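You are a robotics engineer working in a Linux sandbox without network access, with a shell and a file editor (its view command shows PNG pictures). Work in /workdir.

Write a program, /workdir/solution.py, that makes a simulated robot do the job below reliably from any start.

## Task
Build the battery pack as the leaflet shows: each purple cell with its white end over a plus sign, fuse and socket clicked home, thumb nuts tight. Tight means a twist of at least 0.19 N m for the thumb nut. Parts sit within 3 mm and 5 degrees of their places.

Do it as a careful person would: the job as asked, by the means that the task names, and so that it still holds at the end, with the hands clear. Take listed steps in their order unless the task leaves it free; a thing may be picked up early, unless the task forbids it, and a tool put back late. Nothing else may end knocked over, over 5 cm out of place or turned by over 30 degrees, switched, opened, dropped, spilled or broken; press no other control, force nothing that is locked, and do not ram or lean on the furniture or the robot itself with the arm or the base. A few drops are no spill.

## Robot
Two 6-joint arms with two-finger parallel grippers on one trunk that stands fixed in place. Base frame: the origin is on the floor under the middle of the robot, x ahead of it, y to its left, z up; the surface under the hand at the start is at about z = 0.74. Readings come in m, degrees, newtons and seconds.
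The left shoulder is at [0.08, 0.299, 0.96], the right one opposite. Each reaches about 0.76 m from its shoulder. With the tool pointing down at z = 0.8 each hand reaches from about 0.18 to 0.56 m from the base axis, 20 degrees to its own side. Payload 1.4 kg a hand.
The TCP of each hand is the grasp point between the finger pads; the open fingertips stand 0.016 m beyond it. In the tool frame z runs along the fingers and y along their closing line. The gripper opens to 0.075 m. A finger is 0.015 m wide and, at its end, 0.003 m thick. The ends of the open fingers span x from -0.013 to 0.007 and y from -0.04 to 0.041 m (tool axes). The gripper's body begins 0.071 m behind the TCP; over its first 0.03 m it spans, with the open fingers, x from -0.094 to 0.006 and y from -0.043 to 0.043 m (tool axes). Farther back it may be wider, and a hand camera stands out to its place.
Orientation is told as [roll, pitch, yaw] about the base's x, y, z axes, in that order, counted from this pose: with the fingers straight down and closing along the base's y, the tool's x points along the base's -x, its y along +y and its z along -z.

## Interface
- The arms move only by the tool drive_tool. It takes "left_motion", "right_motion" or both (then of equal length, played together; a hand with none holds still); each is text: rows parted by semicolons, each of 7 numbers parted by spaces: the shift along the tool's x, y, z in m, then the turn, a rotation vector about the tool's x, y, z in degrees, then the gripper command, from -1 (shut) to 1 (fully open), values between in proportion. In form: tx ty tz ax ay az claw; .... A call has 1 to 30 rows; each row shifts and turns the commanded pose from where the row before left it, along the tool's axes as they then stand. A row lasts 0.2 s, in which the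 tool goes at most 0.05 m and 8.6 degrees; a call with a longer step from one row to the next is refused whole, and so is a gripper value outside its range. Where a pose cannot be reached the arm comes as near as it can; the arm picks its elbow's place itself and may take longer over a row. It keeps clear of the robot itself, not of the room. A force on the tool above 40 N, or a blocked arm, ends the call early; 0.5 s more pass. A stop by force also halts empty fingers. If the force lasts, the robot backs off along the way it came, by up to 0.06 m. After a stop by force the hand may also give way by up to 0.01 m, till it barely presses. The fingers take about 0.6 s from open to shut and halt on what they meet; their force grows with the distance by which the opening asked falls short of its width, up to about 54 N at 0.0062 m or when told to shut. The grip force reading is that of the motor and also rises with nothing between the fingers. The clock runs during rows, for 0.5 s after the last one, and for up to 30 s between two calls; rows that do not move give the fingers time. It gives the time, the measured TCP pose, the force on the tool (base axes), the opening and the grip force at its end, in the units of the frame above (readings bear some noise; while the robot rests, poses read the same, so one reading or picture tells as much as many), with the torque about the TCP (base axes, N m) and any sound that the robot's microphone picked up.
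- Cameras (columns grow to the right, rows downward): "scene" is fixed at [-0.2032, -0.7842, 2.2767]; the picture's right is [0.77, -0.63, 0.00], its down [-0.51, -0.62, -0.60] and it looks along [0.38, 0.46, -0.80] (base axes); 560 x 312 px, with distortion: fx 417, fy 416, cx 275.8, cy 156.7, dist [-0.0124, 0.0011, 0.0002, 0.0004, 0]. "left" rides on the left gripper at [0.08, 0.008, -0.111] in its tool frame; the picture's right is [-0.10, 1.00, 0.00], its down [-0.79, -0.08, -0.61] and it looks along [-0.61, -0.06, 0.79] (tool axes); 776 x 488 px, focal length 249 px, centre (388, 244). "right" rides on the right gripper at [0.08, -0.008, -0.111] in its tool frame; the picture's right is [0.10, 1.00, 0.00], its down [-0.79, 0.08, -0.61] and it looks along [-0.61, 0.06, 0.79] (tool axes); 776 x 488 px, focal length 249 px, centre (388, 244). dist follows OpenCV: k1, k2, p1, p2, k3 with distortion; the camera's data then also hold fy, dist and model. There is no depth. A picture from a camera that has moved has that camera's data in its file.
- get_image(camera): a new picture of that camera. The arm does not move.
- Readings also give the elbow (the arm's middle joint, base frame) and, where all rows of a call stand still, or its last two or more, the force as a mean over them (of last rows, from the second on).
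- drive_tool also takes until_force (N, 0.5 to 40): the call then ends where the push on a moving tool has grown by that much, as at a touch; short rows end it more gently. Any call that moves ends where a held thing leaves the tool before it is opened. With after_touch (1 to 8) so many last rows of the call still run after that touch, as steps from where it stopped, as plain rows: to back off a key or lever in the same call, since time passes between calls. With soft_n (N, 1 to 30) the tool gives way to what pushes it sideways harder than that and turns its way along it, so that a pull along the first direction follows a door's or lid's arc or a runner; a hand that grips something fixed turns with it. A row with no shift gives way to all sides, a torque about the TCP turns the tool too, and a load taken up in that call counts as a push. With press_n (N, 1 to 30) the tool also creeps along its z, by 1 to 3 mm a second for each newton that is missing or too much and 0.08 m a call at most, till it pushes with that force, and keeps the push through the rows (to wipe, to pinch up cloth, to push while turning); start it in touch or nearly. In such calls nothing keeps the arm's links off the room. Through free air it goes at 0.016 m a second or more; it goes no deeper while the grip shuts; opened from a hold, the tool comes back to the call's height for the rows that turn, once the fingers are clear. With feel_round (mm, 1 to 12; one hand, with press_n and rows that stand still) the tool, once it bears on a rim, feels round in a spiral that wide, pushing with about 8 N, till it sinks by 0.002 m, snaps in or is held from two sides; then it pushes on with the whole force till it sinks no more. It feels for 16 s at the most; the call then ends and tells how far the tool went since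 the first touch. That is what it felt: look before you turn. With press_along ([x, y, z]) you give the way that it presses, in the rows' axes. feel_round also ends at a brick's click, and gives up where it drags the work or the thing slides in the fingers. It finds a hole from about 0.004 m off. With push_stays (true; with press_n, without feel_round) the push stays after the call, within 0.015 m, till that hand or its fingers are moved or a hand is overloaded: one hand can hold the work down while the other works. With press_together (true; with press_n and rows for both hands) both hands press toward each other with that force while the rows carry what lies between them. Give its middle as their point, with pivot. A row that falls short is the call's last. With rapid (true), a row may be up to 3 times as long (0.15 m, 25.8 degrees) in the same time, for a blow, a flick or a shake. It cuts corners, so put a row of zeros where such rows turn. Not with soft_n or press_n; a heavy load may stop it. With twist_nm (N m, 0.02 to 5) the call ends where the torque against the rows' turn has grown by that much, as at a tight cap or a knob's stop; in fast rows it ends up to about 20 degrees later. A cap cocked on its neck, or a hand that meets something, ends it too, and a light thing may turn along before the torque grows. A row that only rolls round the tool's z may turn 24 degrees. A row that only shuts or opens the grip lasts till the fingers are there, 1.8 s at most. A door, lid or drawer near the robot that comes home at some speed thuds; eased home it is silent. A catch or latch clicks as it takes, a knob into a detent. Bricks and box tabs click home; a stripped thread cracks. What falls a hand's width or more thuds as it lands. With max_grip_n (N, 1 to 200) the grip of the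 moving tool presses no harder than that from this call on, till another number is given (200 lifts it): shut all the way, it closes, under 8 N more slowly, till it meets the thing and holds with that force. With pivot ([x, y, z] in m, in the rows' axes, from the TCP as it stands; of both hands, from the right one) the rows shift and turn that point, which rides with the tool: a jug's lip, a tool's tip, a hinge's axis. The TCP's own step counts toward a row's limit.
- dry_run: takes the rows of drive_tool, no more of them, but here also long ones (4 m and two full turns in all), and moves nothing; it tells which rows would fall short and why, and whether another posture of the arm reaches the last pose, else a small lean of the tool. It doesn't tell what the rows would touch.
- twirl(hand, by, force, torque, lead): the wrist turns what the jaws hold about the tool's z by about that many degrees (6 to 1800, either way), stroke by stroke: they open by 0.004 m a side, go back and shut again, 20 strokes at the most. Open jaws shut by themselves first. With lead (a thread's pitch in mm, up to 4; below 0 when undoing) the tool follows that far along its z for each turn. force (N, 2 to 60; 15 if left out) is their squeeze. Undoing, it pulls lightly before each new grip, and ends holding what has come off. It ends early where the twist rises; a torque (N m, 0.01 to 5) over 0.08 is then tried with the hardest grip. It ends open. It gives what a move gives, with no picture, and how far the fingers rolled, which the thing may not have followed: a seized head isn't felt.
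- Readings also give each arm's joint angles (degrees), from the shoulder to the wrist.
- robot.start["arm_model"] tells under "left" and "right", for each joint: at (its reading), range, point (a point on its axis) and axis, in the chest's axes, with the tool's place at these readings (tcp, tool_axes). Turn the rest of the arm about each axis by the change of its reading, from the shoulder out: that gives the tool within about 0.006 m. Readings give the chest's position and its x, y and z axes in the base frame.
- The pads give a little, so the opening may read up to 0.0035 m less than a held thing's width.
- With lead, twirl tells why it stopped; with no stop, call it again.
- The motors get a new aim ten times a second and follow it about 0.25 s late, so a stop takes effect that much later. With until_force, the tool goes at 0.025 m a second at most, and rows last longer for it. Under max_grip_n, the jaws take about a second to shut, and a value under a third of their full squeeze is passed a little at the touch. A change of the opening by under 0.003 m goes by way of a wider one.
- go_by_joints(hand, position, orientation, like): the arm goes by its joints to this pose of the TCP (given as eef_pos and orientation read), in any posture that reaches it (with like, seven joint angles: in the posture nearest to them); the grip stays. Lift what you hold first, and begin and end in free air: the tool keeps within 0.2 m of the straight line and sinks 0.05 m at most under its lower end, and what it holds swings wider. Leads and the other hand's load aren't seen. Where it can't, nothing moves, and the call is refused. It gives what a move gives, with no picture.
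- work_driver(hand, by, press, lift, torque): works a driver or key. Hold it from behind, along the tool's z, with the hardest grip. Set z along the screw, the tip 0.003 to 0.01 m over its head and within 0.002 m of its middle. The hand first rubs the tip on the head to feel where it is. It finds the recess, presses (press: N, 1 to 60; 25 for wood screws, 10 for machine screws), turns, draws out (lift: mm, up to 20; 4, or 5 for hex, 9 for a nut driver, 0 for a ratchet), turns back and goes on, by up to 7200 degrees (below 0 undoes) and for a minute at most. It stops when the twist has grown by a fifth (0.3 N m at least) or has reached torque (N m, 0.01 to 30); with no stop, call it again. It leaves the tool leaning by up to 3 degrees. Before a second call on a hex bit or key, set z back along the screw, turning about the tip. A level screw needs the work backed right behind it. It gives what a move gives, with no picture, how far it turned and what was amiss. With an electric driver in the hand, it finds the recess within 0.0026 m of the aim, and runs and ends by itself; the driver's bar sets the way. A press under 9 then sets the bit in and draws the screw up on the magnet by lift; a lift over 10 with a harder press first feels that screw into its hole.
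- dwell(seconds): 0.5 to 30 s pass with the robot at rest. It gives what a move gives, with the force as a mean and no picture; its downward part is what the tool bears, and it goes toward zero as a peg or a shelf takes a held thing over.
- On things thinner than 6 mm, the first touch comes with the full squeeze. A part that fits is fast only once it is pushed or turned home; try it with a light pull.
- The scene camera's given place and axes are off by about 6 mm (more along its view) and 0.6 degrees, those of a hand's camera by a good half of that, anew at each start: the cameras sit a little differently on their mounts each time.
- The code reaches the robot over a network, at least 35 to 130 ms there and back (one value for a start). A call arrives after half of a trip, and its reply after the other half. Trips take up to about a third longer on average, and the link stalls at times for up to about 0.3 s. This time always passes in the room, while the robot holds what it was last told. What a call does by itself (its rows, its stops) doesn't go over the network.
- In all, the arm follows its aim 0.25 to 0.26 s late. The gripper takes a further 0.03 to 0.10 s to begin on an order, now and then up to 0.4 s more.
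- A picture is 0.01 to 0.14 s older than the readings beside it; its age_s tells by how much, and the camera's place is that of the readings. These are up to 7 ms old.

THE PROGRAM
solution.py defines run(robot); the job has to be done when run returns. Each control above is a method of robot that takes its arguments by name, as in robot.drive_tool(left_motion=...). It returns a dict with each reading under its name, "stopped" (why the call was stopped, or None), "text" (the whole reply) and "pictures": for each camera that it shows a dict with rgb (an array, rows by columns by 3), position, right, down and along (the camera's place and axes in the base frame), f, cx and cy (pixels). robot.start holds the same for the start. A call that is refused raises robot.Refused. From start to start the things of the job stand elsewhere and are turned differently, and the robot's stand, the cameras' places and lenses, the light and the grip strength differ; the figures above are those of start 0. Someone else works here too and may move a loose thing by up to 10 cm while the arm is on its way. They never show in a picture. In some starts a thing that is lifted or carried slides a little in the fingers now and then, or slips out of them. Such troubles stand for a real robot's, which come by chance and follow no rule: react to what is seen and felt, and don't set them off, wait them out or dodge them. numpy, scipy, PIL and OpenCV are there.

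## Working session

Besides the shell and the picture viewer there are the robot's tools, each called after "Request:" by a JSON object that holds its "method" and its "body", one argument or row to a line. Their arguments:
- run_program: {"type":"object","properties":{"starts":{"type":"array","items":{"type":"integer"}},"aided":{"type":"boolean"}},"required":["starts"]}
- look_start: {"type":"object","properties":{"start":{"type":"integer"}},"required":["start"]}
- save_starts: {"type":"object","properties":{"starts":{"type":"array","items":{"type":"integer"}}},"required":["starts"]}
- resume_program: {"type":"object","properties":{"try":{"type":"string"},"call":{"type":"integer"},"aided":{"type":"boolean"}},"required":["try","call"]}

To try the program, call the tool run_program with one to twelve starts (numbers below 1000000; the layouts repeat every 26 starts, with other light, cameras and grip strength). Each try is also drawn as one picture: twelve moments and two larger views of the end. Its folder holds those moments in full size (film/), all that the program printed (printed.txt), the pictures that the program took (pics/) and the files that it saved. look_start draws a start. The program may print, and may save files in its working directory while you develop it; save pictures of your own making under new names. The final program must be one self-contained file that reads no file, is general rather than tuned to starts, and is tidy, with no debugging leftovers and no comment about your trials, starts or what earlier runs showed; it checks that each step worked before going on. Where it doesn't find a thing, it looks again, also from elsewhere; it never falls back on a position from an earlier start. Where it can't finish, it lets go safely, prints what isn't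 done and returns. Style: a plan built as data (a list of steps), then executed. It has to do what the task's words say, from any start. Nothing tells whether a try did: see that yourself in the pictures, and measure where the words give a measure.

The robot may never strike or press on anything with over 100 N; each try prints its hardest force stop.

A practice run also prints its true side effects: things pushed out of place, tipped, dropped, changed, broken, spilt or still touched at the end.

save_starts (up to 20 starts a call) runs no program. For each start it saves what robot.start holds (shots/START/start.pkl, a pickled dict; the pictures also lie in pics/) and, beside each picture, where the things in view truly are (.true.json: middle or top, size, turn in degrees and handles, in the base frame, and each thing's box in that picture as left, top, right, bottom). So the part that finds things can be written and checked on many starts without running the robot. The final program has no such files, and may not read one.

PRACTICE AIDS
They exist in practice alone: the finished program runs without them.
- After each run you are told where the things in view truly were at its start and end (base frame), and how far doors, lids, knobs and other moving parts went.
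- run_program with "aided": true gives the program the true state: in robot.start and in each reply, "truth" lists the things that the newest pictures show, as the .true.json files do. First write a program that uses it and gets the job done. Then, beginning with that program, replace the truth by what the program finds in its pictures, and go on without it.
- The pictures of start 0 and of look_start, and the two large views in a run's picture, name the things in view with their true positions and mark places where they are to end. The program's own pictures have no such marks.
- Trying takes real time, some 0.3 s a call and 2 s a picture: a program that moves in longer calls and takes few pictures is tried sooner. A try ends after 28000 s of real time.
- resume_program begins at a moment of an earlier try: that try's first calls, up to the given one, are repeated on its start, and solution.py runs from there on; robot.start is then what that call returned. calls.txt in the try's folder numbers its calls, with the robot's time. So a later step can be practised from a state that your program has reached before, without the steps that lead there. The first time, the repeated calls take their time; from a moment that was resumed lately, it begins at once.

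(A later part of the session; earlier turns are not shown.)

```bash
cd /workdir/dev; cat t9.py; python t9.py 038_start7 148 210 fuse "(447,-207,27)"; python t9.py 038_start17 165 266 fuse "(497,-46,27)"
```

```text
"""python t9.py RUN from to name ref(x,y,z): truth at each call relative to ref, with log lines of pecks"""
from gv import *
run,a,b,key=sys.argv[1],int(sys.argv[2]),int(sys.argv[3]),sys.argv[4];ref=np.array(eval(sys.argv[5]))
L=LOG(run);lines={}
for l in open(folder(run)+'/log.txt'):
    p=l.split()
    if p and p[0].isdigit() and len(p)>1 and p[1] in('peck','felt','down','line-up','inserted'): lines[int(p[0])]=' '.join(p[1:])[:70]
for n in range(a,b):
    if n in lines:
        t=[t for t in L[n][2].get('truth') or [] if key in t['name']]
        t=min(t,key=lambda t:np.linalg.norm(np.array(t['centre'])*1e3-[0,0,740]-ref),default=None)
        print(n,(np.array(t['centre'])*1e3-[0,0,740]-ref).round(1) if t else None,t and t.get('yaw'),t and t.get('tilt'),lines[n])
150 [-1.  4. 18.] -90.0 0 line-up 1.05 0.80 release [ 0. 0. 6. 0. 0. -0.] 34.20
155 [-1.  3. 15.] -90.0 1 down 6.66 [ 0.2 -0. 0.2 -0. -0.1 0. ] [-1. 0.9 0.7]
156 [-1.  3. 11.] -90.0 1 down 3.33 [ 0.3 -0.4 -0.1 -0.1 0. 0.1] [-2.4 -1.5 1.5]
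157 [-1.  1. 10.] -90.0 2 down 0.00 [ 0.2 -1.6 1.8 -0.5 0. 0.3] [-0.3 0.3 1.3]
158 [-4.  3. 10.] -92.0 4 felt 0 [-2.5 -2.7 9.9]
159 [-4.  3. 10.] -92.0 4 inserted 8.71 6.00 [-2.1 -0.1 1.9 -1.7 2.9 -2.7]
161 [-3.  3. 10.] -92.0 5 inserted 9.09 6.00 [-1.6 -0.3 2. -2.3 4. -2.6]
163 [-2.  3. 11.] -92.0 7 inserted 10.61 6.00 [-0.1 0.2 3. -3.3 5.9 -1.9]
168 [-2.  5. 18.] -90.0 1 line-up 2.07 0.32 release [ 0. 0. 6. 0. 0. -0.] 34.20
173 [-2.  3. 18.] -90.0 1 line-up 0.21 0.19 release [ 0. 0. 6. 0. 0. -0.] 34.20
178 [-2.  0.  9.] -90.0 2 peck 0 [-0.3 -1. -1.7] [-3.8 -1.7 4.7]
179 [-1.  1.  8.] -90.0 2 peck 1 [ 0.4 -0.3 -1.7] [-2.7 -1.3 4.6]
180 [ 1.  0. 11.] -89.0 3 peck 2 [ 2.3 -2.5 0.4] [0.9 1.6 3.8]
181 [ 1.  2. 11.] -89.0 3 peck 3 [ 2.7 -0.4 -0.1] [-3.8 -0.8 4. ]
182 [-2.  1.  9.] -90.0 3 peck 4 [-0.3 -0.1 -1.5] [1.8 1.6 6.1]
183 [ 2.  1. 11.] -89.0 3 peck 5 [ 4.1 -1.6 0.1] [-1.2 -0.1 5.5]
184 [-1.  0.  9.] -89.0 3 peck 6 [-0. -1. -1.5] [-1.8 -2.3 5.4]
185 [-1.  1.  9.] -89.0 3 peck 7 [ 0.5 -1.7 -2. ] [-2.3 -1.6 7.3]
186 [ 2.  2. 10.] -89.0 3 peck 8 [ 4.1 -0.5 -0.2] [-3.3 -0.6 4.6]
187 [-2.  1.  9.] -89.0 3 peck 9 [-0.9 -0.3 -1.6] [-2.7 -0.7 5.4]
188 [-1.  1.  9.] -90.0 3 peck 10 [ 1.4 -1.5 -1.7] [-1.9 -0.2 5.8]
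189 [0. 1. 9.] -90.0 3 peck 11 [ 1.4 -0.1 -1.4] [1.1 0.7 5.2]
190 [-4. -1. 10.] -90.0 3 peck 12 [-2.5 -2. 0. ] [-0.1 0.5 4.1]
191 [ 3.  1. 11.] -89.0 4 peck 13 [ 4.5 -1.3 -0.1] [-2.3 0.1 5. ]
192 [-2.  1.  9.] -90.0 3 peck 14 [-0.5 -0. -1.6] [-0.9 -1.7 4.9]
193 [-1.  1.  8.] -90.0 3 peck 15 [ 0.6 -1.8 -2.2] [-0.9 0. 6. ]
194 [0. 1. 6.] -89.0 2 felt 0 [-4. -4.9 6.5]
195 [0. 1. 6.] -89.0 2 inserted 4.21 6.00 [ 0.5 -1.7 -2. 1.5 0.6 1.2]
197 [0. 1. 7.] -89.0 3 inserted 4.69 6.00 [ 0.7 -1.7 -1.4 -0.3 0.2 1.3]
199 [0. 1. 7.] -89.0 4 inserted 4.91 6.00 [ 0.8 -1.6 -1.4 -0.7 1.4 1.3]
169 [ 0. -9. 19.] 90.0 1 line-up 0.90 2.30 release [ 0. 0. 6. -0. 0. 0.] 28.80
174 [ -1. -10.  13.] 90.0 1 down 6.65 [-0.5 -0.3 0.2 -0. -0.2 0.1] [-0.7 -1. 1.7]
175 [ -1. -11.  10.] 90.0 1 down 3.33 [-1.3 0.3 0.4 -0. -0. 0.2] [-1.1 -0.4 1.3]
176 [ -1. -11.   9.] 90.0 1 down 0.00 [-1.1 0.3 1.8 0.4 0. 0.2] [-2.1 -0.7 2.9]
177 [-5. -9. 10.] 90.0 2 felt 0 [-1.2 -4.7 11.6]
178 [-5. -9. 10.] 90.0 2 inserted 9.85 6.00 [-3.9 -0.4 3.4 -0. -1.9 0.6]
183 [-2. -8. 17.] 90.0 1 line-up 1.41 0.72 release [ 0. 0. 6. -0. 0. 0.] 28.80
188 [-1. -9. 16.] 90.0 1 line-up 1.21 0.22 release [ 0. 0. 6. -0. 0. 0.] 28.80
193 [-1. -6. 11.] 90.0 3 peck 0 [-0. 1.9 1.3] [-4.1 -1.5 7.5]
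194 [-1. -7. 11.] 90.0 3 peck 1 [-0.7 2.8 1. ] [-5.6 -2.1 8.2]
195 [ 0. -7. 11.] 90.0 3 peck 2 [0.6 1.3 1.5] [-0.8 -1.4 6.4]
196 [ 1. -7. 11.] 89.0 3 peck 3 [1.3 2.3 1.4] [-4.2 -2.4 5.5]
197 [-2. -8. 11.] 89.0 3 peck 4 [-1.7 2.2 0.9] [-6. -3.7 8.3]
198 [ 1. -7. 11.] 90.0 3 peck 5 [1.5 1.8 1.3] [-5.6 -1.9 8.6]
199 [ 0. -7. 11.] 89.0 3 peck 6 [-0.8 2.9 0.8] [-5.7 -3.8 9.8]
200 [-3. -8. 12.] 90.0 4 peck 7 [-2.4 1.6 1.9] [-7.6 -2.5 9.2]
201 [ 3. -7. 11.] 90.0 3 peck 8 [3.2 2.5 1. ] [-4.7 -2.3 7.1]
202 [-2. -8. 11.] 90.0 3 peck 9 [-2.2 2.5 1. ] [-2.7 -2.8 7.8]
203 [ 0. -7. 11.] 90.0 3 peck 10 [0.9 1.4 1.4] [-5.5 -1.5 7.2]
204 [ 2. -7. 11.] 89.0 3 peck 11 [2.1 3. 1. ] [-5.6 -2.1 7.8]
205 [-2. -8. 11.] 89.0 3 peck 12 [-1.9 1.9 0.9] [-4.8 -2.5 8.6]
206 [ 3. -7. 11.] 90.0 3 peck 13 [3.1 2.1 1.2] [-2.4 -1.7 8.2]
207 [-1. -7. 11.] 89.0 3 peck 14 [-0.8 3.2 0.9] [-5.1 -2.7 9.5]
208 [-2. -7. 12.] 90.0 3 peck 15 [-1. 1.7 1.7] [-2.9 -2.1 7.6]
209 [ 4. -7. 11.] 90.0 3 peck 16 [3.8 3.1 1.2] [-3.7 -2.9 7. ]
210 [-2. -7. 11.] 89.0 3 peck 17 [-2.1 1.9 0.9] [-2.5 -0.5 7.6]
211 [ 2. -7. 11.] 90.0 3 peck 18 [2.3 1.6 1.5] [-3.9 -0.4 7.6]
212 [ 0. -7. 11.] 89.0 3 peck 19 [-0.2 2.8 1.1] [-5.1 -3.8 9. ]
213 [-2. -8. 11.] 90.0 3 peck 20 [-1.5 1.7 1.1] [-2.8 -2.3 8.8]
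214 [ 4. -7. 11.] 89.0 3 peck 21 [4.1 2.6 1.2] [-6.2 -2.3 8.3]
215 [ 4. -8. 11.] 92.0 3 felt 0 [-0.2 -5.2 7.9]
216 [ 4. -8. 11.] 92.0 3 inserted 10.05 6.00 [ 4.8 1.3 3.9 1.7 -0.2 1.9]
221 [-1. -7. 18.] 89.0 1 line-up 1.49 1.48 release [ 0. 0. 6. -0. 0. 0.] 28.80
226 [ 0. -7. 17.] 90.0 1 line-up 1.41 0.97 release [ 0. 0. 6. -0. 0. 0.] 28.80
229 [ -1. -11.   8.] 90.0 1 peck 0 [-1.3 -0. -2.4] [-6. -3. 9.6]
230 [  0. -12.  14.] 93.0 5 felt 0 [-1.7 -1.9 6.2]
231 [  0. -12.  14.] 93.0 5 inserted 13.67 6.00 [ 1.2 -2.6 7.2 4.3 -0.5 3.3]
236 [-2. -9. 16.] 90.0 0 line-up 0.86 0.28 release [ 0. 0. 6. -0. 0. 0.] 28.80
241 [-2. -5. 12.] 90.0 3 peck 0 [-1.1 3.2 3. ] [-4.5 -2.6 10.5]
242 [-2. -6. 11.] 90.0 2 peck 1 [-1.4 3.2 2.2] [-3.5 -3.8 11.1]
243 [ 0. -6. 12.] 90.0 3 peck 2 [0.9 3.1 3.5] [-1.7 -3.3 10. ]
244 [ 0. -6. 11.] 90.0 2 peck 3 [1.2 3.2 2.4] [-6.2 -3.6 8.7]
245 [-2. -6. 11.] 90.0 2 peck 4 [-1. 3. 2.3] [-5.9 -3.1 8.7]
246 [-1. -6. 11.] 90.0 2 peck 5 [0.4 2.9 2.3] [-3.6 -2.2 9.8]
247 [-2. -5. 11.] 90.0 2 peck 6 [-0.3 3.8 2.2] [-4.1 -3.1 9.6]
248 [-3. -6. 12.] 90.0 3 peck 7 [-2.1 2.9 3.4] [-1.4 -2.6 9.7]
249 [ 1. -6. 11.] 90.0 2 peck 8 [2.2 3.2 2.7] [-1.7 -3.5 9.7]
250 [-3. -6. 11.] 90.0 2 peck 9 [-1.9 3.6 2.2] [-6.6 -4.9 10.8]
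251 [ 0. -5. 12.] 90.0 3 peck 10 [1.2 3.4 3.7] [-1.6 -1.9 9.7]
252 [ 0. -6. 11.] 90.0 2 peck 11 [1.7 3.9 2.3] [-6.3 -2.8 8.5]
253 [-4. -6. 11.] 90.0 2 peck 12 [-2.2 2.5 2.7] [-6.4 -2.8 8.8]
254 [ 2. -6. 11.] 90.0 2 peck 13 [3.1 3.1 2.8] [-5.3 -2.4 9. ]
255 [-3. -6. 11.] 90.0 2 peck 14 [-1.3 3.8 2.2] [-5. -3.9 10.1]
256 [ 0. -5. 12.] 90.0 2 peck 15 [1.2 3. 3.1] [-4.6 -1.2 7.9]
257 [ 2. -5. 11.] 90.0 2 peck 16 [3.1 4.2 2.5] [-6.5 -4. 9.8]
258 [-3. -6. 11.] 90.0 2 peck 17 [-2.1 3.8 2. ] [-4.5 -3.9 9.2]
259 [ 1. -4. 12.] 90.0 2 peck 18 [3.3 3.3 3.3] [-4.3 -1.3 6.8]
260 [ 0. -5. 11.] 90.0 2 peck 19 [0.8 4.6 2. ] [-5.4 -3.9 11.2]
261 [-3. -5. 12.] 90.0 3 peck 20 [-1.8 3.1 3.3] [-5.7 -3.3 9.4]
262 [ 3. -5. 11.] 90.0 2 peck 21 [5.1 3.5 2.8] [-6.1 -2.1 8.6]
263 [ 1. -8. 11.] 94.0 2 felt 0 [-6.5 -2.5 10.1]
264 [ 1. -8. 11.] 94.0 2 inserted 10.57 6.00 [2.4 1.2 4.3 0.9 0.9 4. ]
```

```bash
cd /workdir/dev; sed -n 286,372p src/k_handle.py; cat src/d_hand.py
```

```text
            arm.grip(0)
            log("    again gap", arm.gap, "of", move.width, miss)  # dev
        self.load = Load(arm, thing, shift(*move.grasp[:3, [0, 2]] @ miss[[0, 2]]) @ move.grasp, move.width)
        if not (move.askew or self.load.held):
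            self.let_go(move.opening)
            raise Trouble("the fingers did not get hold of the %s" % kind.name)
        self.back_off(arm)
        self.load.check()

    # ------------------------------------------------------------ leaving

    def choose_release(self, station, costs=0.0):
        """The best of a station's poses to let the load go in, counting further costs; and how far to open there."""
        station.costs[0, :, 0] += costs
        station.check_best(0, 0)
        if station.least[0, 0] == np.inf:
            raise Trouble("the %s can't be set down as it is held" % self.load.thing.kind.name)
        p = station.costs[0, :, 0].argmin()
        return station.poses[p], station.checked[p, 0]

    def let_go(self, opening, aside=None):
        """Opens the fingers, moves them aside if told to, and lifts them."""
        load, self.load = self.load, None
        load.thing.pose = inv(load.arm.error) @ load.pose
        load.arm.grip(opening)
        if aside is not None:
            load.arm.glide(shift(*aside) @ load.arm.meant, 3, until_force=GUARD_N)
        self.back_off(load.arm)

    def touch_down(self):
        """Lowers the load, if it is still held, till it meets what is under it."""
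        load, arm = self.load, self.load.arm
        if arm.gap > 0.8:
            arm.glide(shift(z=-apply(arm.tool, load.points[:, :3])[:, 2].min()) @ arm.tool, 6, until_force=8)

    def put_away(self, planned=None):
        """Leaves the load at a spare place: the planned one if it can; at the worst where it was."""
        def choose():
            station = Station(self.scene, [arm], load.grasps, poses, costs, LEAVING_MARGINS, [load.thing], leeway=0.7)
            return self.choose_release(station)[0]

        load, arm, kind = self.load, self.load.arm, self.load.thing.kind
        poses, costs = spare_places(self.scene, load.thing, load.pose, (load.pose if planned is None else planned)[:3, 3])
        was_easy = lies_level(load.thing) and not self.over_housing(load.thing.place)
        poses = np.r_[poses, load.thing.pose @ kind.twins]
        costs = np.r_[costs, np.full(len(kind.twins), 8 if was_easy else 25)]
        if planned is not None:
            poses, costs = np.r_[poses, [planned]], np.r_[costs, -6 - 12 * self.over_housing(planned[:3, 3])]
        at = choose()
        for _ in range(2):
            self.hover(arm, shift(z=HOVER) @ at @ load.grasp)
            load.check()
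            view = arm.look()
            fit = load.measure(view, self.scene.behind(load.thing, at[:3, 3], 100))
            show("spare %.2f" % fit.score, view, load.pose[:3, 3], 20 + 0.5 * kind.size.max(), [(fit.edges[0], fit.pose)])  # dev
            if max(spread(load.pose, shift(z=HOVER) @ at, kind.body.corners)) < 10:
                break
            at = choose()
        arm.glide(shift(z=-0.5) @ at @ load.grasp, 6, until_force=GUARD_N)
        self.let_go(min(load.width + 9, FULL_GAP))
        load.thing.pose = squared_up(kind, at)
        load.thing.sure = lies_level(load.thing)

    def measure_load(self, seat):
        """Looks at the load and the housing together. Gives the load's pose in the scene."""
        load, arm = self.load, self.load.arm
        load.check()
        view = self.sight_housing(arm)
        fit = load.measure(view, self.scene.behind(load.thing, seat.place, 60 + seat.kind.size.max() / 2))
        show("load %.2f h%.2f" % (fit.score, view.fit.share), view, apply(inv(arm.error) @ arm.tool, (0, 0, 20)), 35 + 0.25 * seat.kind.size.max(), [(fit.edges[0], fit.pose), (view.fit.edges[0], view.fit.pose)])  # dev
        HOOKS["meas"](self, seat, fit, view)  # dev
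        return inv(arm.error) @ load.pose

    def choose_way(self, seat, release):
        """The way in that suits the hand best, and has failed least."""
        load, costs = self.load, []
        for way in seat.ways:
            tools = seat.stops(release, way)[:-1] @ load.grasp
            room = self.scene.clearance(tools, hand_points(load.width), [load.thing]).min()
            costs.append(effort(self.scene, load.arm, tools).max() / 2 + 2 * max(1 - room, 0))
        costs[-1] = min(costs[-1], 10)
        log("    ways", np.round(costs, 1).tolist(), len(seat.failed))  # dev
        return seat.ways[np.argmin(np.add(costs, [seat.handicap(way) for way in seat.ways]))]

    def line_up(self, seat):
        """Brings the load to the start of a way in. Gives the way, the pose to let go in, and how far to open there."""
        def target():
from b_arm import *  # dev
from c_vision import *  # dev

# ---------------------------------------------------------------- the hand

# Friction leaves each joint so many degrees behind its aim.
DEAD_BANDS = np.array([0.05, 0.3, 0.1, 0.5, 0.45, 0.5])
MOST_LAG = 1.6
MOST_PRESS_N = 30.0
FULL_GAP = 75.0
TIP = 16.0
# Sections of a finger: tool z, front x, outer and inner face counted from half the gap.
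FINGER_SECTIONS = ((TIP, -5.4, 2.74, 0.13), (2, -18, 5.24, 0.13), (-11, -29.8, 7.63, 0.96),
                   (-40, -56.4, 19.84, 2.88), (-54, -72, 28, 3.0))
FINGER_BACK = 5.65
FINGER_CORNERS = 16
HAND_HULL = np.vstack([grid((-95, 8), (-43, 43), (-58, -80, -100)), grid((-78, 7), (-48, 48), -60),
                       grid(95, (-20, 20), (-104, -132))])


class Trouble(Exception):
    """A step went wrong."""


class Blocked(Trouble):
    """An arm has no free way."""


class Stuck(Exception):
    """Trying again won't help."""


def hand_shape(gap):
    solids = [box((-94, 3), (-42, 42), (-66, -85), "hand", 0),
              box((-80, -7), (-39, 39), (-85, -104), "hand", 0),
              rod(2, (-43, 0), 31, (-100, -210), "hand", 0)]
    for side in (1, -1):
        for k in range(4):
            corners = [(x, side * (gap / 2 + y), z) for z, front, outer, inner in FINGER_SECTIONS[k:k + 2]
                       for x, y in ((front, inner), (FINGER_BACK, inner), (FINGER_BACK, outer), (front, inner + 1.5))]
            edges = [(0, 4), (2, 6)] * (k < 3) + [(0, 1), (1, 2), (2, 3), (3, 0)] * (k == 0)
            solids.append(hull(corners, "hand", edges, 1.5))
        solids.append(box((-80, 7), (0, side * (gap / 2 + 29)), (-54, -72), "hand", 0))
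    return Shape(solids)


@functools.lru_cache(maxsize=64)
def hand_points(gap):
    """Points on the hand and its camera, the fingers' corners last; a fourth column has the room that each needs."""
    points = [grid(np.linspace(-95, 8, 6), np.linspace(-43, 43, 5), (-58, -100)),
              grid((-78, -35, 7), (-gap / 2 - 29, gap / 2 + 29), (-54, -72)),
              grid((70, 95), (-20, 0, 20), (-104, -132)), grid((20, 45), (-15, 15), -116),
              grid((-75, -43, -11), (-31, 0, 31), (-140, -190))]
    corners = []
    for side in (1, -1):
        rings = [[(x, side * (gap / 2 + y), z) for x, y in (
            (front, inner), (FINGER_BACK, inner), (FINGER_BACK, outer), (front / 2, 0.8 * outer), (front, inner + 1.5))]
            for z, front, outer, inner in FINGER_SECTIONS]
        corners += [np.array(ring)[[2, 4]] for ring in rings[:4]]
        points += [rings[0], along(*rings[0][:2], 2.5)[0], along(rings[0][2], rings[0][4], 2.5)[0]]
        for step, lower, upper in zip((2.5, 4, 8, 12), rings, rings[1:]):
            points += [along(a, b, step)[0] for a, b in zip(lower, upper)]
    points = np.vstack(points + corners)
    return np.c_[points, 0.04 * np.hypot(points[:, 0], points[:, 2] - TIP)]


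def reported_camera(picture):
    axes = Rotation.from_matrix(np.array([picture[k] for k in ("right", "down", "along")]).T).as_matrix()
    return pose(np.array(picture["position"]) * 1000 - BENCH_Z * Z, axes)


class Arm:
    """One arm. Its poses are true poses: the readings, corrected by the calibration.

    goal: where the joints are meant to be. aim: what the motors are told for that. drag: on which side of its
    dead band each joint is, from -1 to 1. lag: what else keeps them off their aim. error: the move that takes
    the scene to where this arm, as it stands, sees it."""

    def __init__(self, robot, side):
        self.robot, self.side = robot, side
        self.sign = 1 if side == "left" else -1
        self.model = Kinematics(robot.start, side)
        self.offsets, self.give, self.base = np.zeros(6), USUAL_GIVE, np.eye(4)
        self.clicks = 0
        self.read(robot.start)
        self.told_mount = inv(self.model.forward(self.joints)) @ reported_camera(robot.start["pictures"][side])
        self.mount, self.balance, self.sharpness = self.told_mount, np.ones(3, np.float32), 1.0
        self.goal, self.aim, self.drag, self.lag = self.joints, self.joints, np.zeros(6), np.zeros(6)
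        self.error = np.eye(4)
        self.opening, self.astray = FULL_GAP, False

    def read(self, reply):
        name = self.side + "_"
        axes = Rotation.from_euler("xyz", reply[name + "orientation"], degrees=True).as_matrix()
        told = pose(np.array(reply[name + "eef_pos"]) * 1000 - BENCH_Z * Z, axes) @ POINTING_DOWN
        self.joints = self.model.inverse(told)
        self.gap = reply[name + "finger_gap"] * 1000
        self.force = np.array(reply[name + "wrist_force"])
        self.moment = np.array(reply[name + "moment"])
        self.stopped = reply["stopped"] or ("out of reach" if "out of reach" in reply["text"] else None)
        self.clicks += "snap" in reply["text"] or "click" in reply["text"]
        extra = [l for l in reply["text"].split("\n") if not l.startswith(("stops so far", "left_", "right_", "chest", "clock", "left joints allow", "right joints allow"))]  # dev
        if self.stopped or extra: log("    TEXT", self.stopped, "|", extra)  # dev

    def tool_at(self, joints):
        return self.base @ self.model.forward(joints + self.offsets + self.give * self.model.weight_torques(joints))

    def joints_for(self, tools):
        joints = self.model.inverse(inv(self.base) @ tools) - self.offsets
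        return joints - self.give * self.model.weight_torques(joints)

    @property
    def tool(self):
        return self.tool_at(self.joints)

    @property
    def meant(self):
        return self.tool_at(self.goal)

    def send(self, aims, **options):
        """Plays one row for each joint aim. Tells whether they all ran."""
        tools = self.model.forward(np.vstack([self.aim, aims]))
        claw = np.clip(2 * self.opening / FULL_GAP - 1, -1, 1)
        rows = [" ".join(f"{v:.6f}" for v in (*step[:3, 3] / 1000, *np.degrees(rotvec(step)), claw))
                for step in inv(tools[:-1]) @ tools[1:]]
        for first in range(0, len(rows), 30):
            motion = {self.side + "_motion": "; ".join(rows[first:first + 30])}
            try:
                self.read(self.robot.drive_tool(**motion, **options))
            except self.robot.Refused as refusal:
                self.stopped, self.lag = str(refusal), np.zeros(6)
                log("REFUSED", refusal)  # dev
            if self.stopped or "press_n" in options:
                self.goal, self.aim, self.drag, self.astray = self.joints, self.joints, np.zeros(6), True
                return False
        self.aim = aims[-1]
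        return True

    def play(self, goals, **options):
        """Takes the joints through one goal a row, aiming beyond each by their dead bands."""
        aims, side = [], self.drag
        for goal in goals:
            side = np.clip(side + (goal - self.goal) / 0.08, -1, 1)
            self.goal, self.drag = goal, self.drag + np.clip(side - self.drag, -0.7, 0.7)
            aims.append(goal + self.lag + DEAD_BANDS * self.drag)
        return self.send(aims, **options)

    def get_bearings(self):
        """Rows are steps from the last aim. After a stop, this sets that aim anew; the hand must be in free air."""
        tool = self.model.forward(self.joints)
        angles = Rotation.from_matrix((tool @ POINTING_DOWN)[:3, :3]).as_euler("xyz", degrees=True)
        aim = self.joints
        with contextlib.suppress(self.robot.Refused):
            self.read(self.robot.go_by_joints(hand=self.side, orientation=angles.tolist(),
                                              position=((tool[:3, 3] + BENCH_Z * Z) / 1000).tolist()))
            self.goal, self.aim, self.drag, self.astray = aim, aim, np.zeros(6), False

    def follow(self, waypoints, pace=30.0, **options):
        """Goes through joint waypoints, at some `pace` mm a row at most, starting and ending smoothly."""
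        corners = np.vstack([self.goal, waypoints])
        fine = np.vstack([np.linspace(a, b, 8, endpoint=False) for a, b in zip(corners, corners[1:])] + [corners[-1]])
        tools = self.model.forward(fine)
        steps = inv(tools[:-1]) @ tools[1:]
        turns = np.degrees(Rotation.from_matrix(steps[:, :3, :3]).magnitude())
        rows = np.maximum(np.linalg.norm(steps[:, :3, 3], axis=1) / pace, turns / min(7.5, pace / 3))
        rows = np.r_[0, np.cumsum(rows + 1e-9)]
        count = int(np.ceil(rows[-1])) + 4
        speeds = np.minimum(1, (np.minimum(np.arange(count), np.arange(count)[::-1]) + 0.5) / 3.5)
        marks = np.cumsum(speeds) / speeds.sum() * rows[-1]
        return self.play(np.array([np.interp(marks, rows, column) for column in fine.T]).T, **options)

    def glide(self, target, pace=8.0, **options):
        """Goes straight to a tool pose."""
        start = self.meant
        tools = [nudged(start, share * difference(target, start)) for share in np.linspace(0.1, 1, 10)]
        return self.follow(self.model.clip(self.joints_for(np.array(tools))), pace, **options)

    def learn_lag(self, trust):
        """After a free move: notes how far the joints stay from their goal."""
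        if np.abs(self.goal - self.joints).max() < 1.5 * MOST_LAG:
            self.lag = np.clip(self.lag + trust * (self.goal - self.joints), -MOST_LAG, MOST_LAG)

    def bear_down(self, force, slides=np.zeros((3, 3)), **options):
        """Presses straight down, and slides along a way meanwhile if told to; the rows' axes are those of the readings."""
        if force > MOST_PRESS_N:
            self.glide(shift(z=-25) @ self.tool, 5, until_force=force)
            return
        here, below = self.model.forward(self.joints_for(np.array([self.tool, shift(z=-5) @ self.tool])))
        joints = self.joints_for(np.array([shift(*slide) @ self.tool for slide in slides]))
        self.send(self.aim + joints - joints[0], press_n=force,
                  press_along=unit((inv(here) @ below)[:3, 3]).tolist(), **options)

    def grip(self, opening, **options):
        self.opening = opening
        return self.send([self.aim], **options)

    def look(self):
        picture = self.robot.get_image(camera=self.side)["pictures"][self.side]
        view = View(picture, None)
        view.arm, view.gap = self, self.gap
        view.joints = self.model.inverse(reported_camera(picture) @ inv(self.told_mount))
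        self.situate(view)
        return view

    def situate(self, view):
        view.camera = self.tool_at(view.joints) @ self.mount
        view.balance = self.balance
        view.riders = [(hand_shape(view.gap), inv(self.mount))]
```

```bash
cd /workdir/dev; cat src/e_parts.py
```

```text
from c_vision import *  # dev

# ---------------------------------------------------------------- the housing
# Its frame: the origin under the middle of its jig, x toward the blue wall, y toward the cell bay.

JIG_LIFT = 2.0
FLOOR = 7.6
CELL_YS = 118.2 - 22.22 * np.arange(8)
PLUS_SIDES = (1, 1, -1, -1, 1, 1, -1, -1)
STUDS = grid((27.25, -27.25), (144.1, -144.1))


def housing_shape():
    solids = [box((-58.4, 58.4), (-176.2, 176.2), (0, 3), "base", 6),
              box((-40, 40), (-131, 130.9), (3, FLOOR), "floor", 0),
              box((-42.9, 42.9), (139.1, 157.2), (3, 41.4), "plastic", 3),
              box((-42.9, 42.9), (-157.2, -131), (3, 41.4), "plastic", 3),
              box((-42.9, 42.9), (130.9, 139.1), (3, 26.5), "plastic"),
              box((-40, 40), (-54.7, -50), (FLOOR, 26.5), "plastic"),
              box((-40, 40), (-58.3, -54.7), (FLOOR, 34.8), "plastic"),
              box((0, 4.9), (-124.8, -64.6), (FLOOR, 19.5), "plastic"),
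              box((-36.4, -8), (-80, -74.7), (FLOOR, 20.3), "ink", 2),
              box((-36.4, -8), (-74.5, -69.2), (FLOOR, 20.3), "ink", 2),
              box((-40, -19.6), (-91.4, -89.2), (FLOOR, 23.8), "plastic", 2),
              box((-40, -19.6), (-118.3, -116.1), (FLOOR, 23.8), "plastic", 2),
              box((-21.8, -19.6), (-118.3, -89.2), (FLOOR, 23.8), "plastic", 2)]
    for s, paint in ((1, "blue"), (-1, "red")):
        solids += [box((s * 40.9, s * 42.9), (-131, 130.9), (3, 29.7), "plastic", 5),
                   box((s * 39.8, s * 41), (-131, 130.9), (3, 28.2), "plastic", 0),
                   box((s * 40.9, s * 43), (-50, 130.9), (26.9, 29.8), paint, 5),
                   box((s * 39.7, s * 39.8), (-50, 130.9), (20.6, 28), paint, 5),
                   box((s * 10.8, s * 42.9), (130.9, 139.1), (26.5, 41.5), "plastic", 3),
                   box((s * 10.8, s * 40), (-54.7, -50), (26.5, 34.7), "plastic", 3),
                   box((-50, 50), (s * 158, s * 169.5), (3, 15.1), "ink")]
        solids += [box((s * 43.5, s * 55), (t * 133.7, t * 158), (3, 15.1), "ink") for t in (1, -1)]
    solids += [rod(2, stud, 2.95, (41.4, 59), "steel", 2) for stud in STUDS]
    for y in (-68.3, -120.6):
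        solids += [rod(2, (31, y), 4.8, (FLOOR, 19.5), "plastic", 2), rod(2, (31, y), 1.8, (19.5, 27), "plastic", 0)]
    solids += [box((-32.4, 32.4), (y - 1.2, y + 1.2), (FLOOR, 17.4), "plastic", 5)
               for y in np.r_[CELL_YS + 11.11, CELL_YS[-1] - 11.11]]
    for y, s in zip(CELL_YS, PLUS_SIDES):
        solids += [box((s * 4.2, s * 31), (y - 7.9, y + 7.9), (FLOOR, FLOOR + 0.1), "ink", 3),
                   box((s * 8.4, s * 18.9), (y - 1.2, y + 1.2), (FLOOR, FLOOR + 0.15), "white", 2.5),
                   box((s * 12.4, s * 14.8), (y - 5.3, y + 5.3), (FLOOR, FLOOR + 0.2), "white", 2.5)]
    return Shape(solids)


HOUSING = housing_shape()
MARKS = np.array([(s * x, y) for y, s in zip(CELL_YS, PLUS_SIDES) for x in (22, 27)])
HOUSING_PATTERN = (
    (1, (GREY, PALE), 41, grid((-36, -12, 12, 36), (-150, -137, 143, 152))),
    (1, (BLACK, DARK), 14, np.vstack([grid(np.arange(-45, 46, 15), (-164, 164)), grid(-50, (-150, -140, 140, 150))])),
    (1.5, (BLACK, DARK), 8, MARKS),
    (1, (GREY, PALE), 8, MARKS * (-1, 1)),
    (0.7, (RED,), 30, grid(-42, np.arange(-46, 128, 8))),
    (-1, (BENCH,), 20, grid((-30, 0, 25), np.arange(-150, 151, 30))),
    (0.7, (BENCH,), 0, grid(-72, np.arange(-150, 151, 20))))


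# ---------------------------------------------------------------- the parts
# Each has its origin in its middle, and its axes as they are when it sits in the housing.

UPRIGHT = np.eye(4)
HALF_TURNS = (UPRIGHT, turn(Z, 180))
# Where fingers can take a thing: their closing axis, the width held, and how far the tips pass one of the points.
Hold = collections.namedtuple("Hold", "axis width depth points cost", defaults=[0.0])


class Kind:
    """A kind of thing.

    rests: the ways it can lie on the bench that look different; like_rests: the others. twins: the turns that leave it
    the same. likenesses: the turns that leave it looking much the same. unseen: solids that pictures don't show well."""

    def __init__(self, name, solids, rests=(UPRIGHT,), like_rests=(), twins=(UPRIGHT,), likenesses=(UPRIGHT,),
                 holds=(), unseen=(), spin=None):
        self.name, self.shape, self.body = name, Shape(solids), Shape(solids + list(unseen))
        self.all_rests = np.array([shift(z=-apply(rest, self.body.corners)[:, 2].min()) @ rest for rest in rests + like_rests])
        self.rests = self.all_rests[:len(rests)]
        self.twins, self.likenesses, self.holds, self.spin = np.array(twins), likenesses, [Hold(*h) for h in holds], spin
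        self.tint = PAINTS[solids[0].paint][1][0]
        self.size = np.ptp(self.body.corners, axis=0)

    def skin(self):
        """Points on the surface, with a fourth column for the room that they need."""
        points = np.vstack([self.body.corners, self.body.points[::2]])
        points = points[np.unique(np.round(points / 3), axis=0, return_index=True)[1]]
        return np.c_[points, np.zeros(len(points))]

    def patches(self):
        """Patches of the surface, all of one size, on which the paint tells something: middles, normals and paints."""
        patches, step = [], np.sqrt(np.prod(self.size) * (1 / self.size).sum()) / 30
        middles = grid(*[np.arange(a + step / 3, b, step) for a, b in self.shape.bounds.T])
        for way in (X, Y, Z, -X, -Y, -Z):
            eye = -3000 * way
            rays = np.unique(middles * (way == 0), axis=0) - eye
            reach, solid, normal = self.shape.cast(eye, rays)
            paints = paint_numbers(self.shape)[solid]
            patches.append(np.c_[eye + np.minimum(reach, 2)[:, None] * rays, normal, paints][(reach < 2) & (USUAL_TINTS[paints] != UNSEEN)])
        patches = np.random.default_rng(0).permutation(np.vstack(patches))[:130].astype(np.float32)
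        return patches[:, :3], patches[:, 3:6], patches[:, 6].astype(int)

    def pattern(self, rest):
        """What the overhead maps show of it, and around it, when it lies that way."""
        corners = apply(rest, self.shape.corners)
        low, high = corners.min(0), corners.max(0)
        step = 2.0 if self.size.max() < 100 else 4.0
        spots = grid(*[np.arange(a - 12.3, b + 12, step) for a, b in zip(low[:2], high[:2])])
        eye = inv(rest) @ shift(z=2000)
        reach, solid, _ = self.shape.cast(eye[:3, 3], np.c_[spots, np.full(len(spots), -2000)] @ eye[:3, :3].T)
        on, paints = np.isfinite(reach), self.shape.paints[solid]

        def entry(weight, tints, chosen, height):
            points = np.random.default_rng(0).permutation(spots[chosen])[:30]
            return weight, tints, 6 * round(height / 6 + 0.3), points

        entries = []
        for paint in dict.fromkeys(self.shape.paints):
            chosen = on & (paints == paint)
            if not entries and chosen.sum() < 4:
                entries.append(entry(1, (self.tint,), on, high[2] / 2))
            elif chosen.sum() >= 4 and PAINTS[paint][1][0] != UNSEEN:
                height = np.median(2000 * (1 - reach[chosen]))
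                entries.append(entry(0.4 if entries else 1, PAINTS[paint][1][:1], chosen, height))
        apart = cKDTree(spots[on]).query(spots)[0]
        around = (apart > 4) & (apart < 11)
        ground = tuple({BENCH, PALE, BLACK} - {self.tint})
        return entries + [entry(-0.5, (self.tint,), around, entries[0][2] - 2), entry(0.4, ground, around, 0)]


def plate(paint, tabs, strips):
    solids = [box((-2.6, 2.6), (-89.6, 89.6), (-16, 16), paint)]
    solids += [box((-2.7, 2.7), (y - 4.2, y + 4.2), (0, 16.1), "steel", 3) for y in tabs]
    solids += [box((-2.75, 2.75), strip, (-13, 0.5), "steel") for strip in strips]
    return Kind(paint + " plate", solids, rests=(UPRIGHT, turn(Y, 90)), twins=HALF_TURNS,
                holds=[(X, 5.2, 5, grid(0, np.arange(-78, 79, 26), 11.5)),
                       (Z, 32, 1.5, grid((-0.5, 0.5), np.arange(-60, 61, 30), 0))])


BLUE_PLATE = plate("blue", (-44.4, 44.4), ((-86, -2.8), (2.8, 86)))
RED_PLATE = plate("red", (-66.7, 0, 66.7), ((-86.2, -47.3), (-41.7, 41.7), (47.3, 86.2)))
PLATES = (BLUE_PLATE, RED_PLATE)
CELL = Kind(
    "cell",
    [rod(0, (0, 0), 9.12, (-32.6, 20), "purple"), rod(0, (0, 0), 9.12, (20, 32.6), "white"),
     rod(0, (0, 0), 6.6, (-32.6, -32.7), "slate")],
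    rests=(UPRIGHT, turn(Y, -90), turn(Y, 90)), twins=turn(X, np.arange(-32, 33, 8)), likenesses=HALF_TURNS, spin=X,
    holds=[(Y, 18.4, 3.8, grid((0, -9, 9, -18, 18, -26, 26), 0, 0)), (X, 65.3, 4, grid(0, 0, 0), 1.5)])
BAR = Kind(
    "bar", [box((-10, 10), (-96.3, 96.3), (-6.9, 6.9), "slate")],
    rests=(UPRIGHT, turn(Y, 90)), twins=(*HALF_TURNS, turn(X, 180), turn(Y, 180)),
    holds=[(X, 20, 5, grid(0, np.arange(-72, 73, 24), (-1.5, 1.5))),
           (Z, 14, 4, grid((-3, 3), np.arange(-48, 49, 24), 0))])
FUSE = Kind(
    "fuse",
    [box((-12.9, 12.9), (-4.2, 4.2), (-3.7, 14.8), "orange", 2),
     *(box((s * 3, s * 10.3), (-0.65, 0.65), (-14.8, -3.7), "steel", 2) for s in (1, -1))],
    rests=(turn(X, 90), turn(X, 180), turn(Y, 90)), twins=HALF_TURNS,
    likenesses=[shift(z=5.6) @ flip @ shift(z=-5.6) for flip in turn(Y, np.array([0, 90, 180, 270]))],
    holds=[(X, 26.2, 3.5, grid(0, (0, -1.5, 1.5), (5, 8))), (Y, 8.4, 4, grid(0, 0, (7, 10))),
           (Z, 30, 2, grid((-6.5, 6.5), 0, 0), 3.0)])
SOCKET = Kind(
    "socket",
    [box((-7.9, 7.9), (-11, 11), (-15.9, 15.9), "yellow", 2),
     hull([(*corner, z) for z in (15, 16) for corner in ((-6, 0), (4, 6), (4, -6))], "ink", ((3, 4), (4, 5), (5, 3)), 1),
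     *(rod(0, (y, -6.8), 2.5, (-8, -8.1), "ink") for y in (-3.8, 3.8))],
    rests=(UPRIGHT, turn(Y, 90), turn(X, 90)), like_rests=(turn(Y, -90), turn(X, -90), turn(X, 180)),
    likenesses=(*HALF_TURNS, turn(X, 180), turn(Y, 180)),
    holds=[(Y, 22.2, 4, grid(0, 0, (0, 7, 11))), (X, 16, 4, grid(0, 0, (0, 7, 11))), (Z, 31.8, 4, grid(0, 0, 0))])
BOARD = Kind(
    "board",
    [box((-19, 19), (-32, 32), (-10, -8.4), "green", 3), box((-10.5, 9.5), (-12, 12), (-8.4, 9.8), "steel", 2),
     *(rod(2, (13, y), 2.7, (-8.4, -8.3), "hole", 1.5) for y in (-26, 26)),
     *(box(x, y, (-8.4, -7), "ink", 2) for x, y in (
         ((-14, -4), (18, 28)), ((0, 4), (19, 25)), ((-14.7, -9), (-24, -18)), ((-5.7, 0), (-24, -18))))],
    like_rests=tuple(turn(Y, np.array([180, 115, -115]))), likenesses=HALF_TURNS,
    holds=[(Y, 24, 4.5, grid(-0.5, 0, (1, 4))), (X, 20, 4.5, grid(-0.5, 0, (1, 4))),
           (Y, 64, 4, grid((0, -9, 9), 0, -9.2), 6.0), (X, 38, 4, grid(0, (0, -18, 18), -9.2), 6.0)])
LID = Kind(
    "lid",
    [box((-7.1, 7.1), (-49.3, 49.3), (-2.2, 18.3), "ink", 3),
     *(box((-7, 7), (s * 49.3, s * 49.4), (-2.2, 16.8), "slate", 2) for s in (1, -1)),
     *(rod(2, stud, 7.1, (-6.5, -3), "white", 1.5) for stud in STUDS),
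     *(rod(2, stud, 3.6, (-3, -2.9), "hole", 1.5) for stud in STUDS)],
    unseen=[box((-43.5, 43.5), (-157, 157), (-6.5, -3.2), "hole", 12),
            *(box((s * 40.5, s * 43.5), (-129, 129), (-18.5, -6.5), "hole", 12) for s in (1, -1))],
    twins=HALF_TURNS, holds=[(X, 16.5, 5, grid(0, (0, -18, 18, -36, 36), 8))])
NUT = Kind(
    "nut",
    [rod(2, (0, 0), 12.4, (-2.2, 7.5), "brass", 2), rod(2, (0, 0), 6.5, (-7.5, -2.2), "brass", 2),
     rod(2, (0, 0), 3.1, (7.5, 7.6), "bore", 2), rod(2, (0, 0), 3.1, (-7.6, -7.5), "bore", 2)],
    rests=(UPRIGHT, turn(Y, 180), turn(Y, 90), turn(Y, 42)), twins=turn(Z, np.arange(0, 360, 10)), spin=Z,
    likenesses=(UPRIGHT, shift(z=2.65) @ turn(Y, 180) @ shift(z=-2.65)),
    holds=[(Y, 25.5, 5, grid(0, 0, (3, 5))), (Y, 24, 5, grid((-4.5, 4.5), 0, (3, 6)))])
MAT = Kind(
    "mat",
    [box((-71, 71), (-99, 99), (0, 6), "ink", 6), box((23, 54), (-16.5, -5.5), (6, 19.5), "slate", 3),
     *(box((15, 60), (y - 3, y + 3), (6, 12.5), "slate", 3) for y in (42, 78))], likenesses=HALF_TURNS)
TRAY = Kind(
    "tray",
    [box((-81, 81), (-87.5, 87.5), (0, 4), "ink", 6),
     *(box((-78, 78), (y - 2.2, y + 2.2), (4, 7), "slate", 8) for y in (-72, -54, -30, -12, 12, 30, 54, 72))],
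    likenesses=(UPRIGHT, turn(Z, 90)))
RACK = Kind("rack", [box((-22.5, 22.5), (-70, 70), (-21, -16), "base", 8),
                     *(box((s * 3.2, s * 6.5), (-65, 65), (-16, -7.5), "base", 8) for s in (1, -1))])
CASE = Kind("housing", HOUSING.solids)
```

```bash
cd /workdir/dev; cat sh.py; ls ../runs/038_start17 | head -30; grep -l "start17" -r ../runs/*/calls.txt 2>/dev/null | head; ls -d ../runs/*start17; grep -h "truth" ../runs/*start17/log.txt | grep -E "seat \[(49|50)[0-9.]* -4" | head
```

```text
"""python sh.py RUN cols size n|a-b ...: sheet of the debug tiles of these calls"""
import sys,glob,cv2,numpy as np
from rec import folder
cols,size=int(sys.argv[2]),int(sys.argv[3]);F=[]
for a in sys.argv[4:]:
    run=sys.argv[1]
    if ':' in a: run,a=a.split(':');run=sys.argv[1].split('_')[0]+'_start'+run
    lo,hi=(a.split('-')*2)[:2] if '-' in a else (a,a)
    F+=[f for f in sorted(glob.glob(folder(run)+'/dbg/*.jpg')) if int(lo)<=int(f.split('/')[-1][:4])<=int(hi)]
ims=[cv2.resize(cv2.imread(f),(size,size),interpolation=cv2.INTER_AREA) for f in F]
while len(ims)%cols: ims.append(ims[0]*0)
cv2.imwrite('/workdir/v/a.png',np.vstack([np.hstack(ims[i:i+cols]) for i in range(0,len(ims),cols)]))
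calls.txt
ck_274_end.pkl
ck_87_fuse.pkl
dbg
film
film.png
log.txt
meas.pkl
pics
printed.txt
rec.pkl
solution.py
../runs/033_start17
../runs/037_start17
../runs/038_start17
843 truth (array([497., -57.,  27.]), -90.0, 0) seat [500.6 -48.2  27. ]
778 truth (array([ 418., -199.,    4.]), 65.0, 90) seat [500.4 -46.2  27. ]
273 truth (array([ 411., -181.,    4.]), -163.0, 90) seat [500.7 -46.2  27. ]
```

```bash
cd /workdir/dev; python sh.py 038_start7 4 400 195-209 225; ls ../runs/038_start7/dbg | tail -22
```

```text
0195_020.jpg
0197_021.jpg
0199_022.jpg
0202_023.jpg
0209_024.jpg
0209_025.jpg
0209_026.jpg
0209_027.jpg
0209_028.jpg
0209_029.jpg
0219_030.jpg
0219_031.jpg
0219_032.jpg
0225_033.jpg
0225_034.jpg
0225_035.jpg
0274_036.jpg
0274_037.jpg
0274_038.jpg
0281_039.jpg
0281_040.jpg
0281_041.jpg
```

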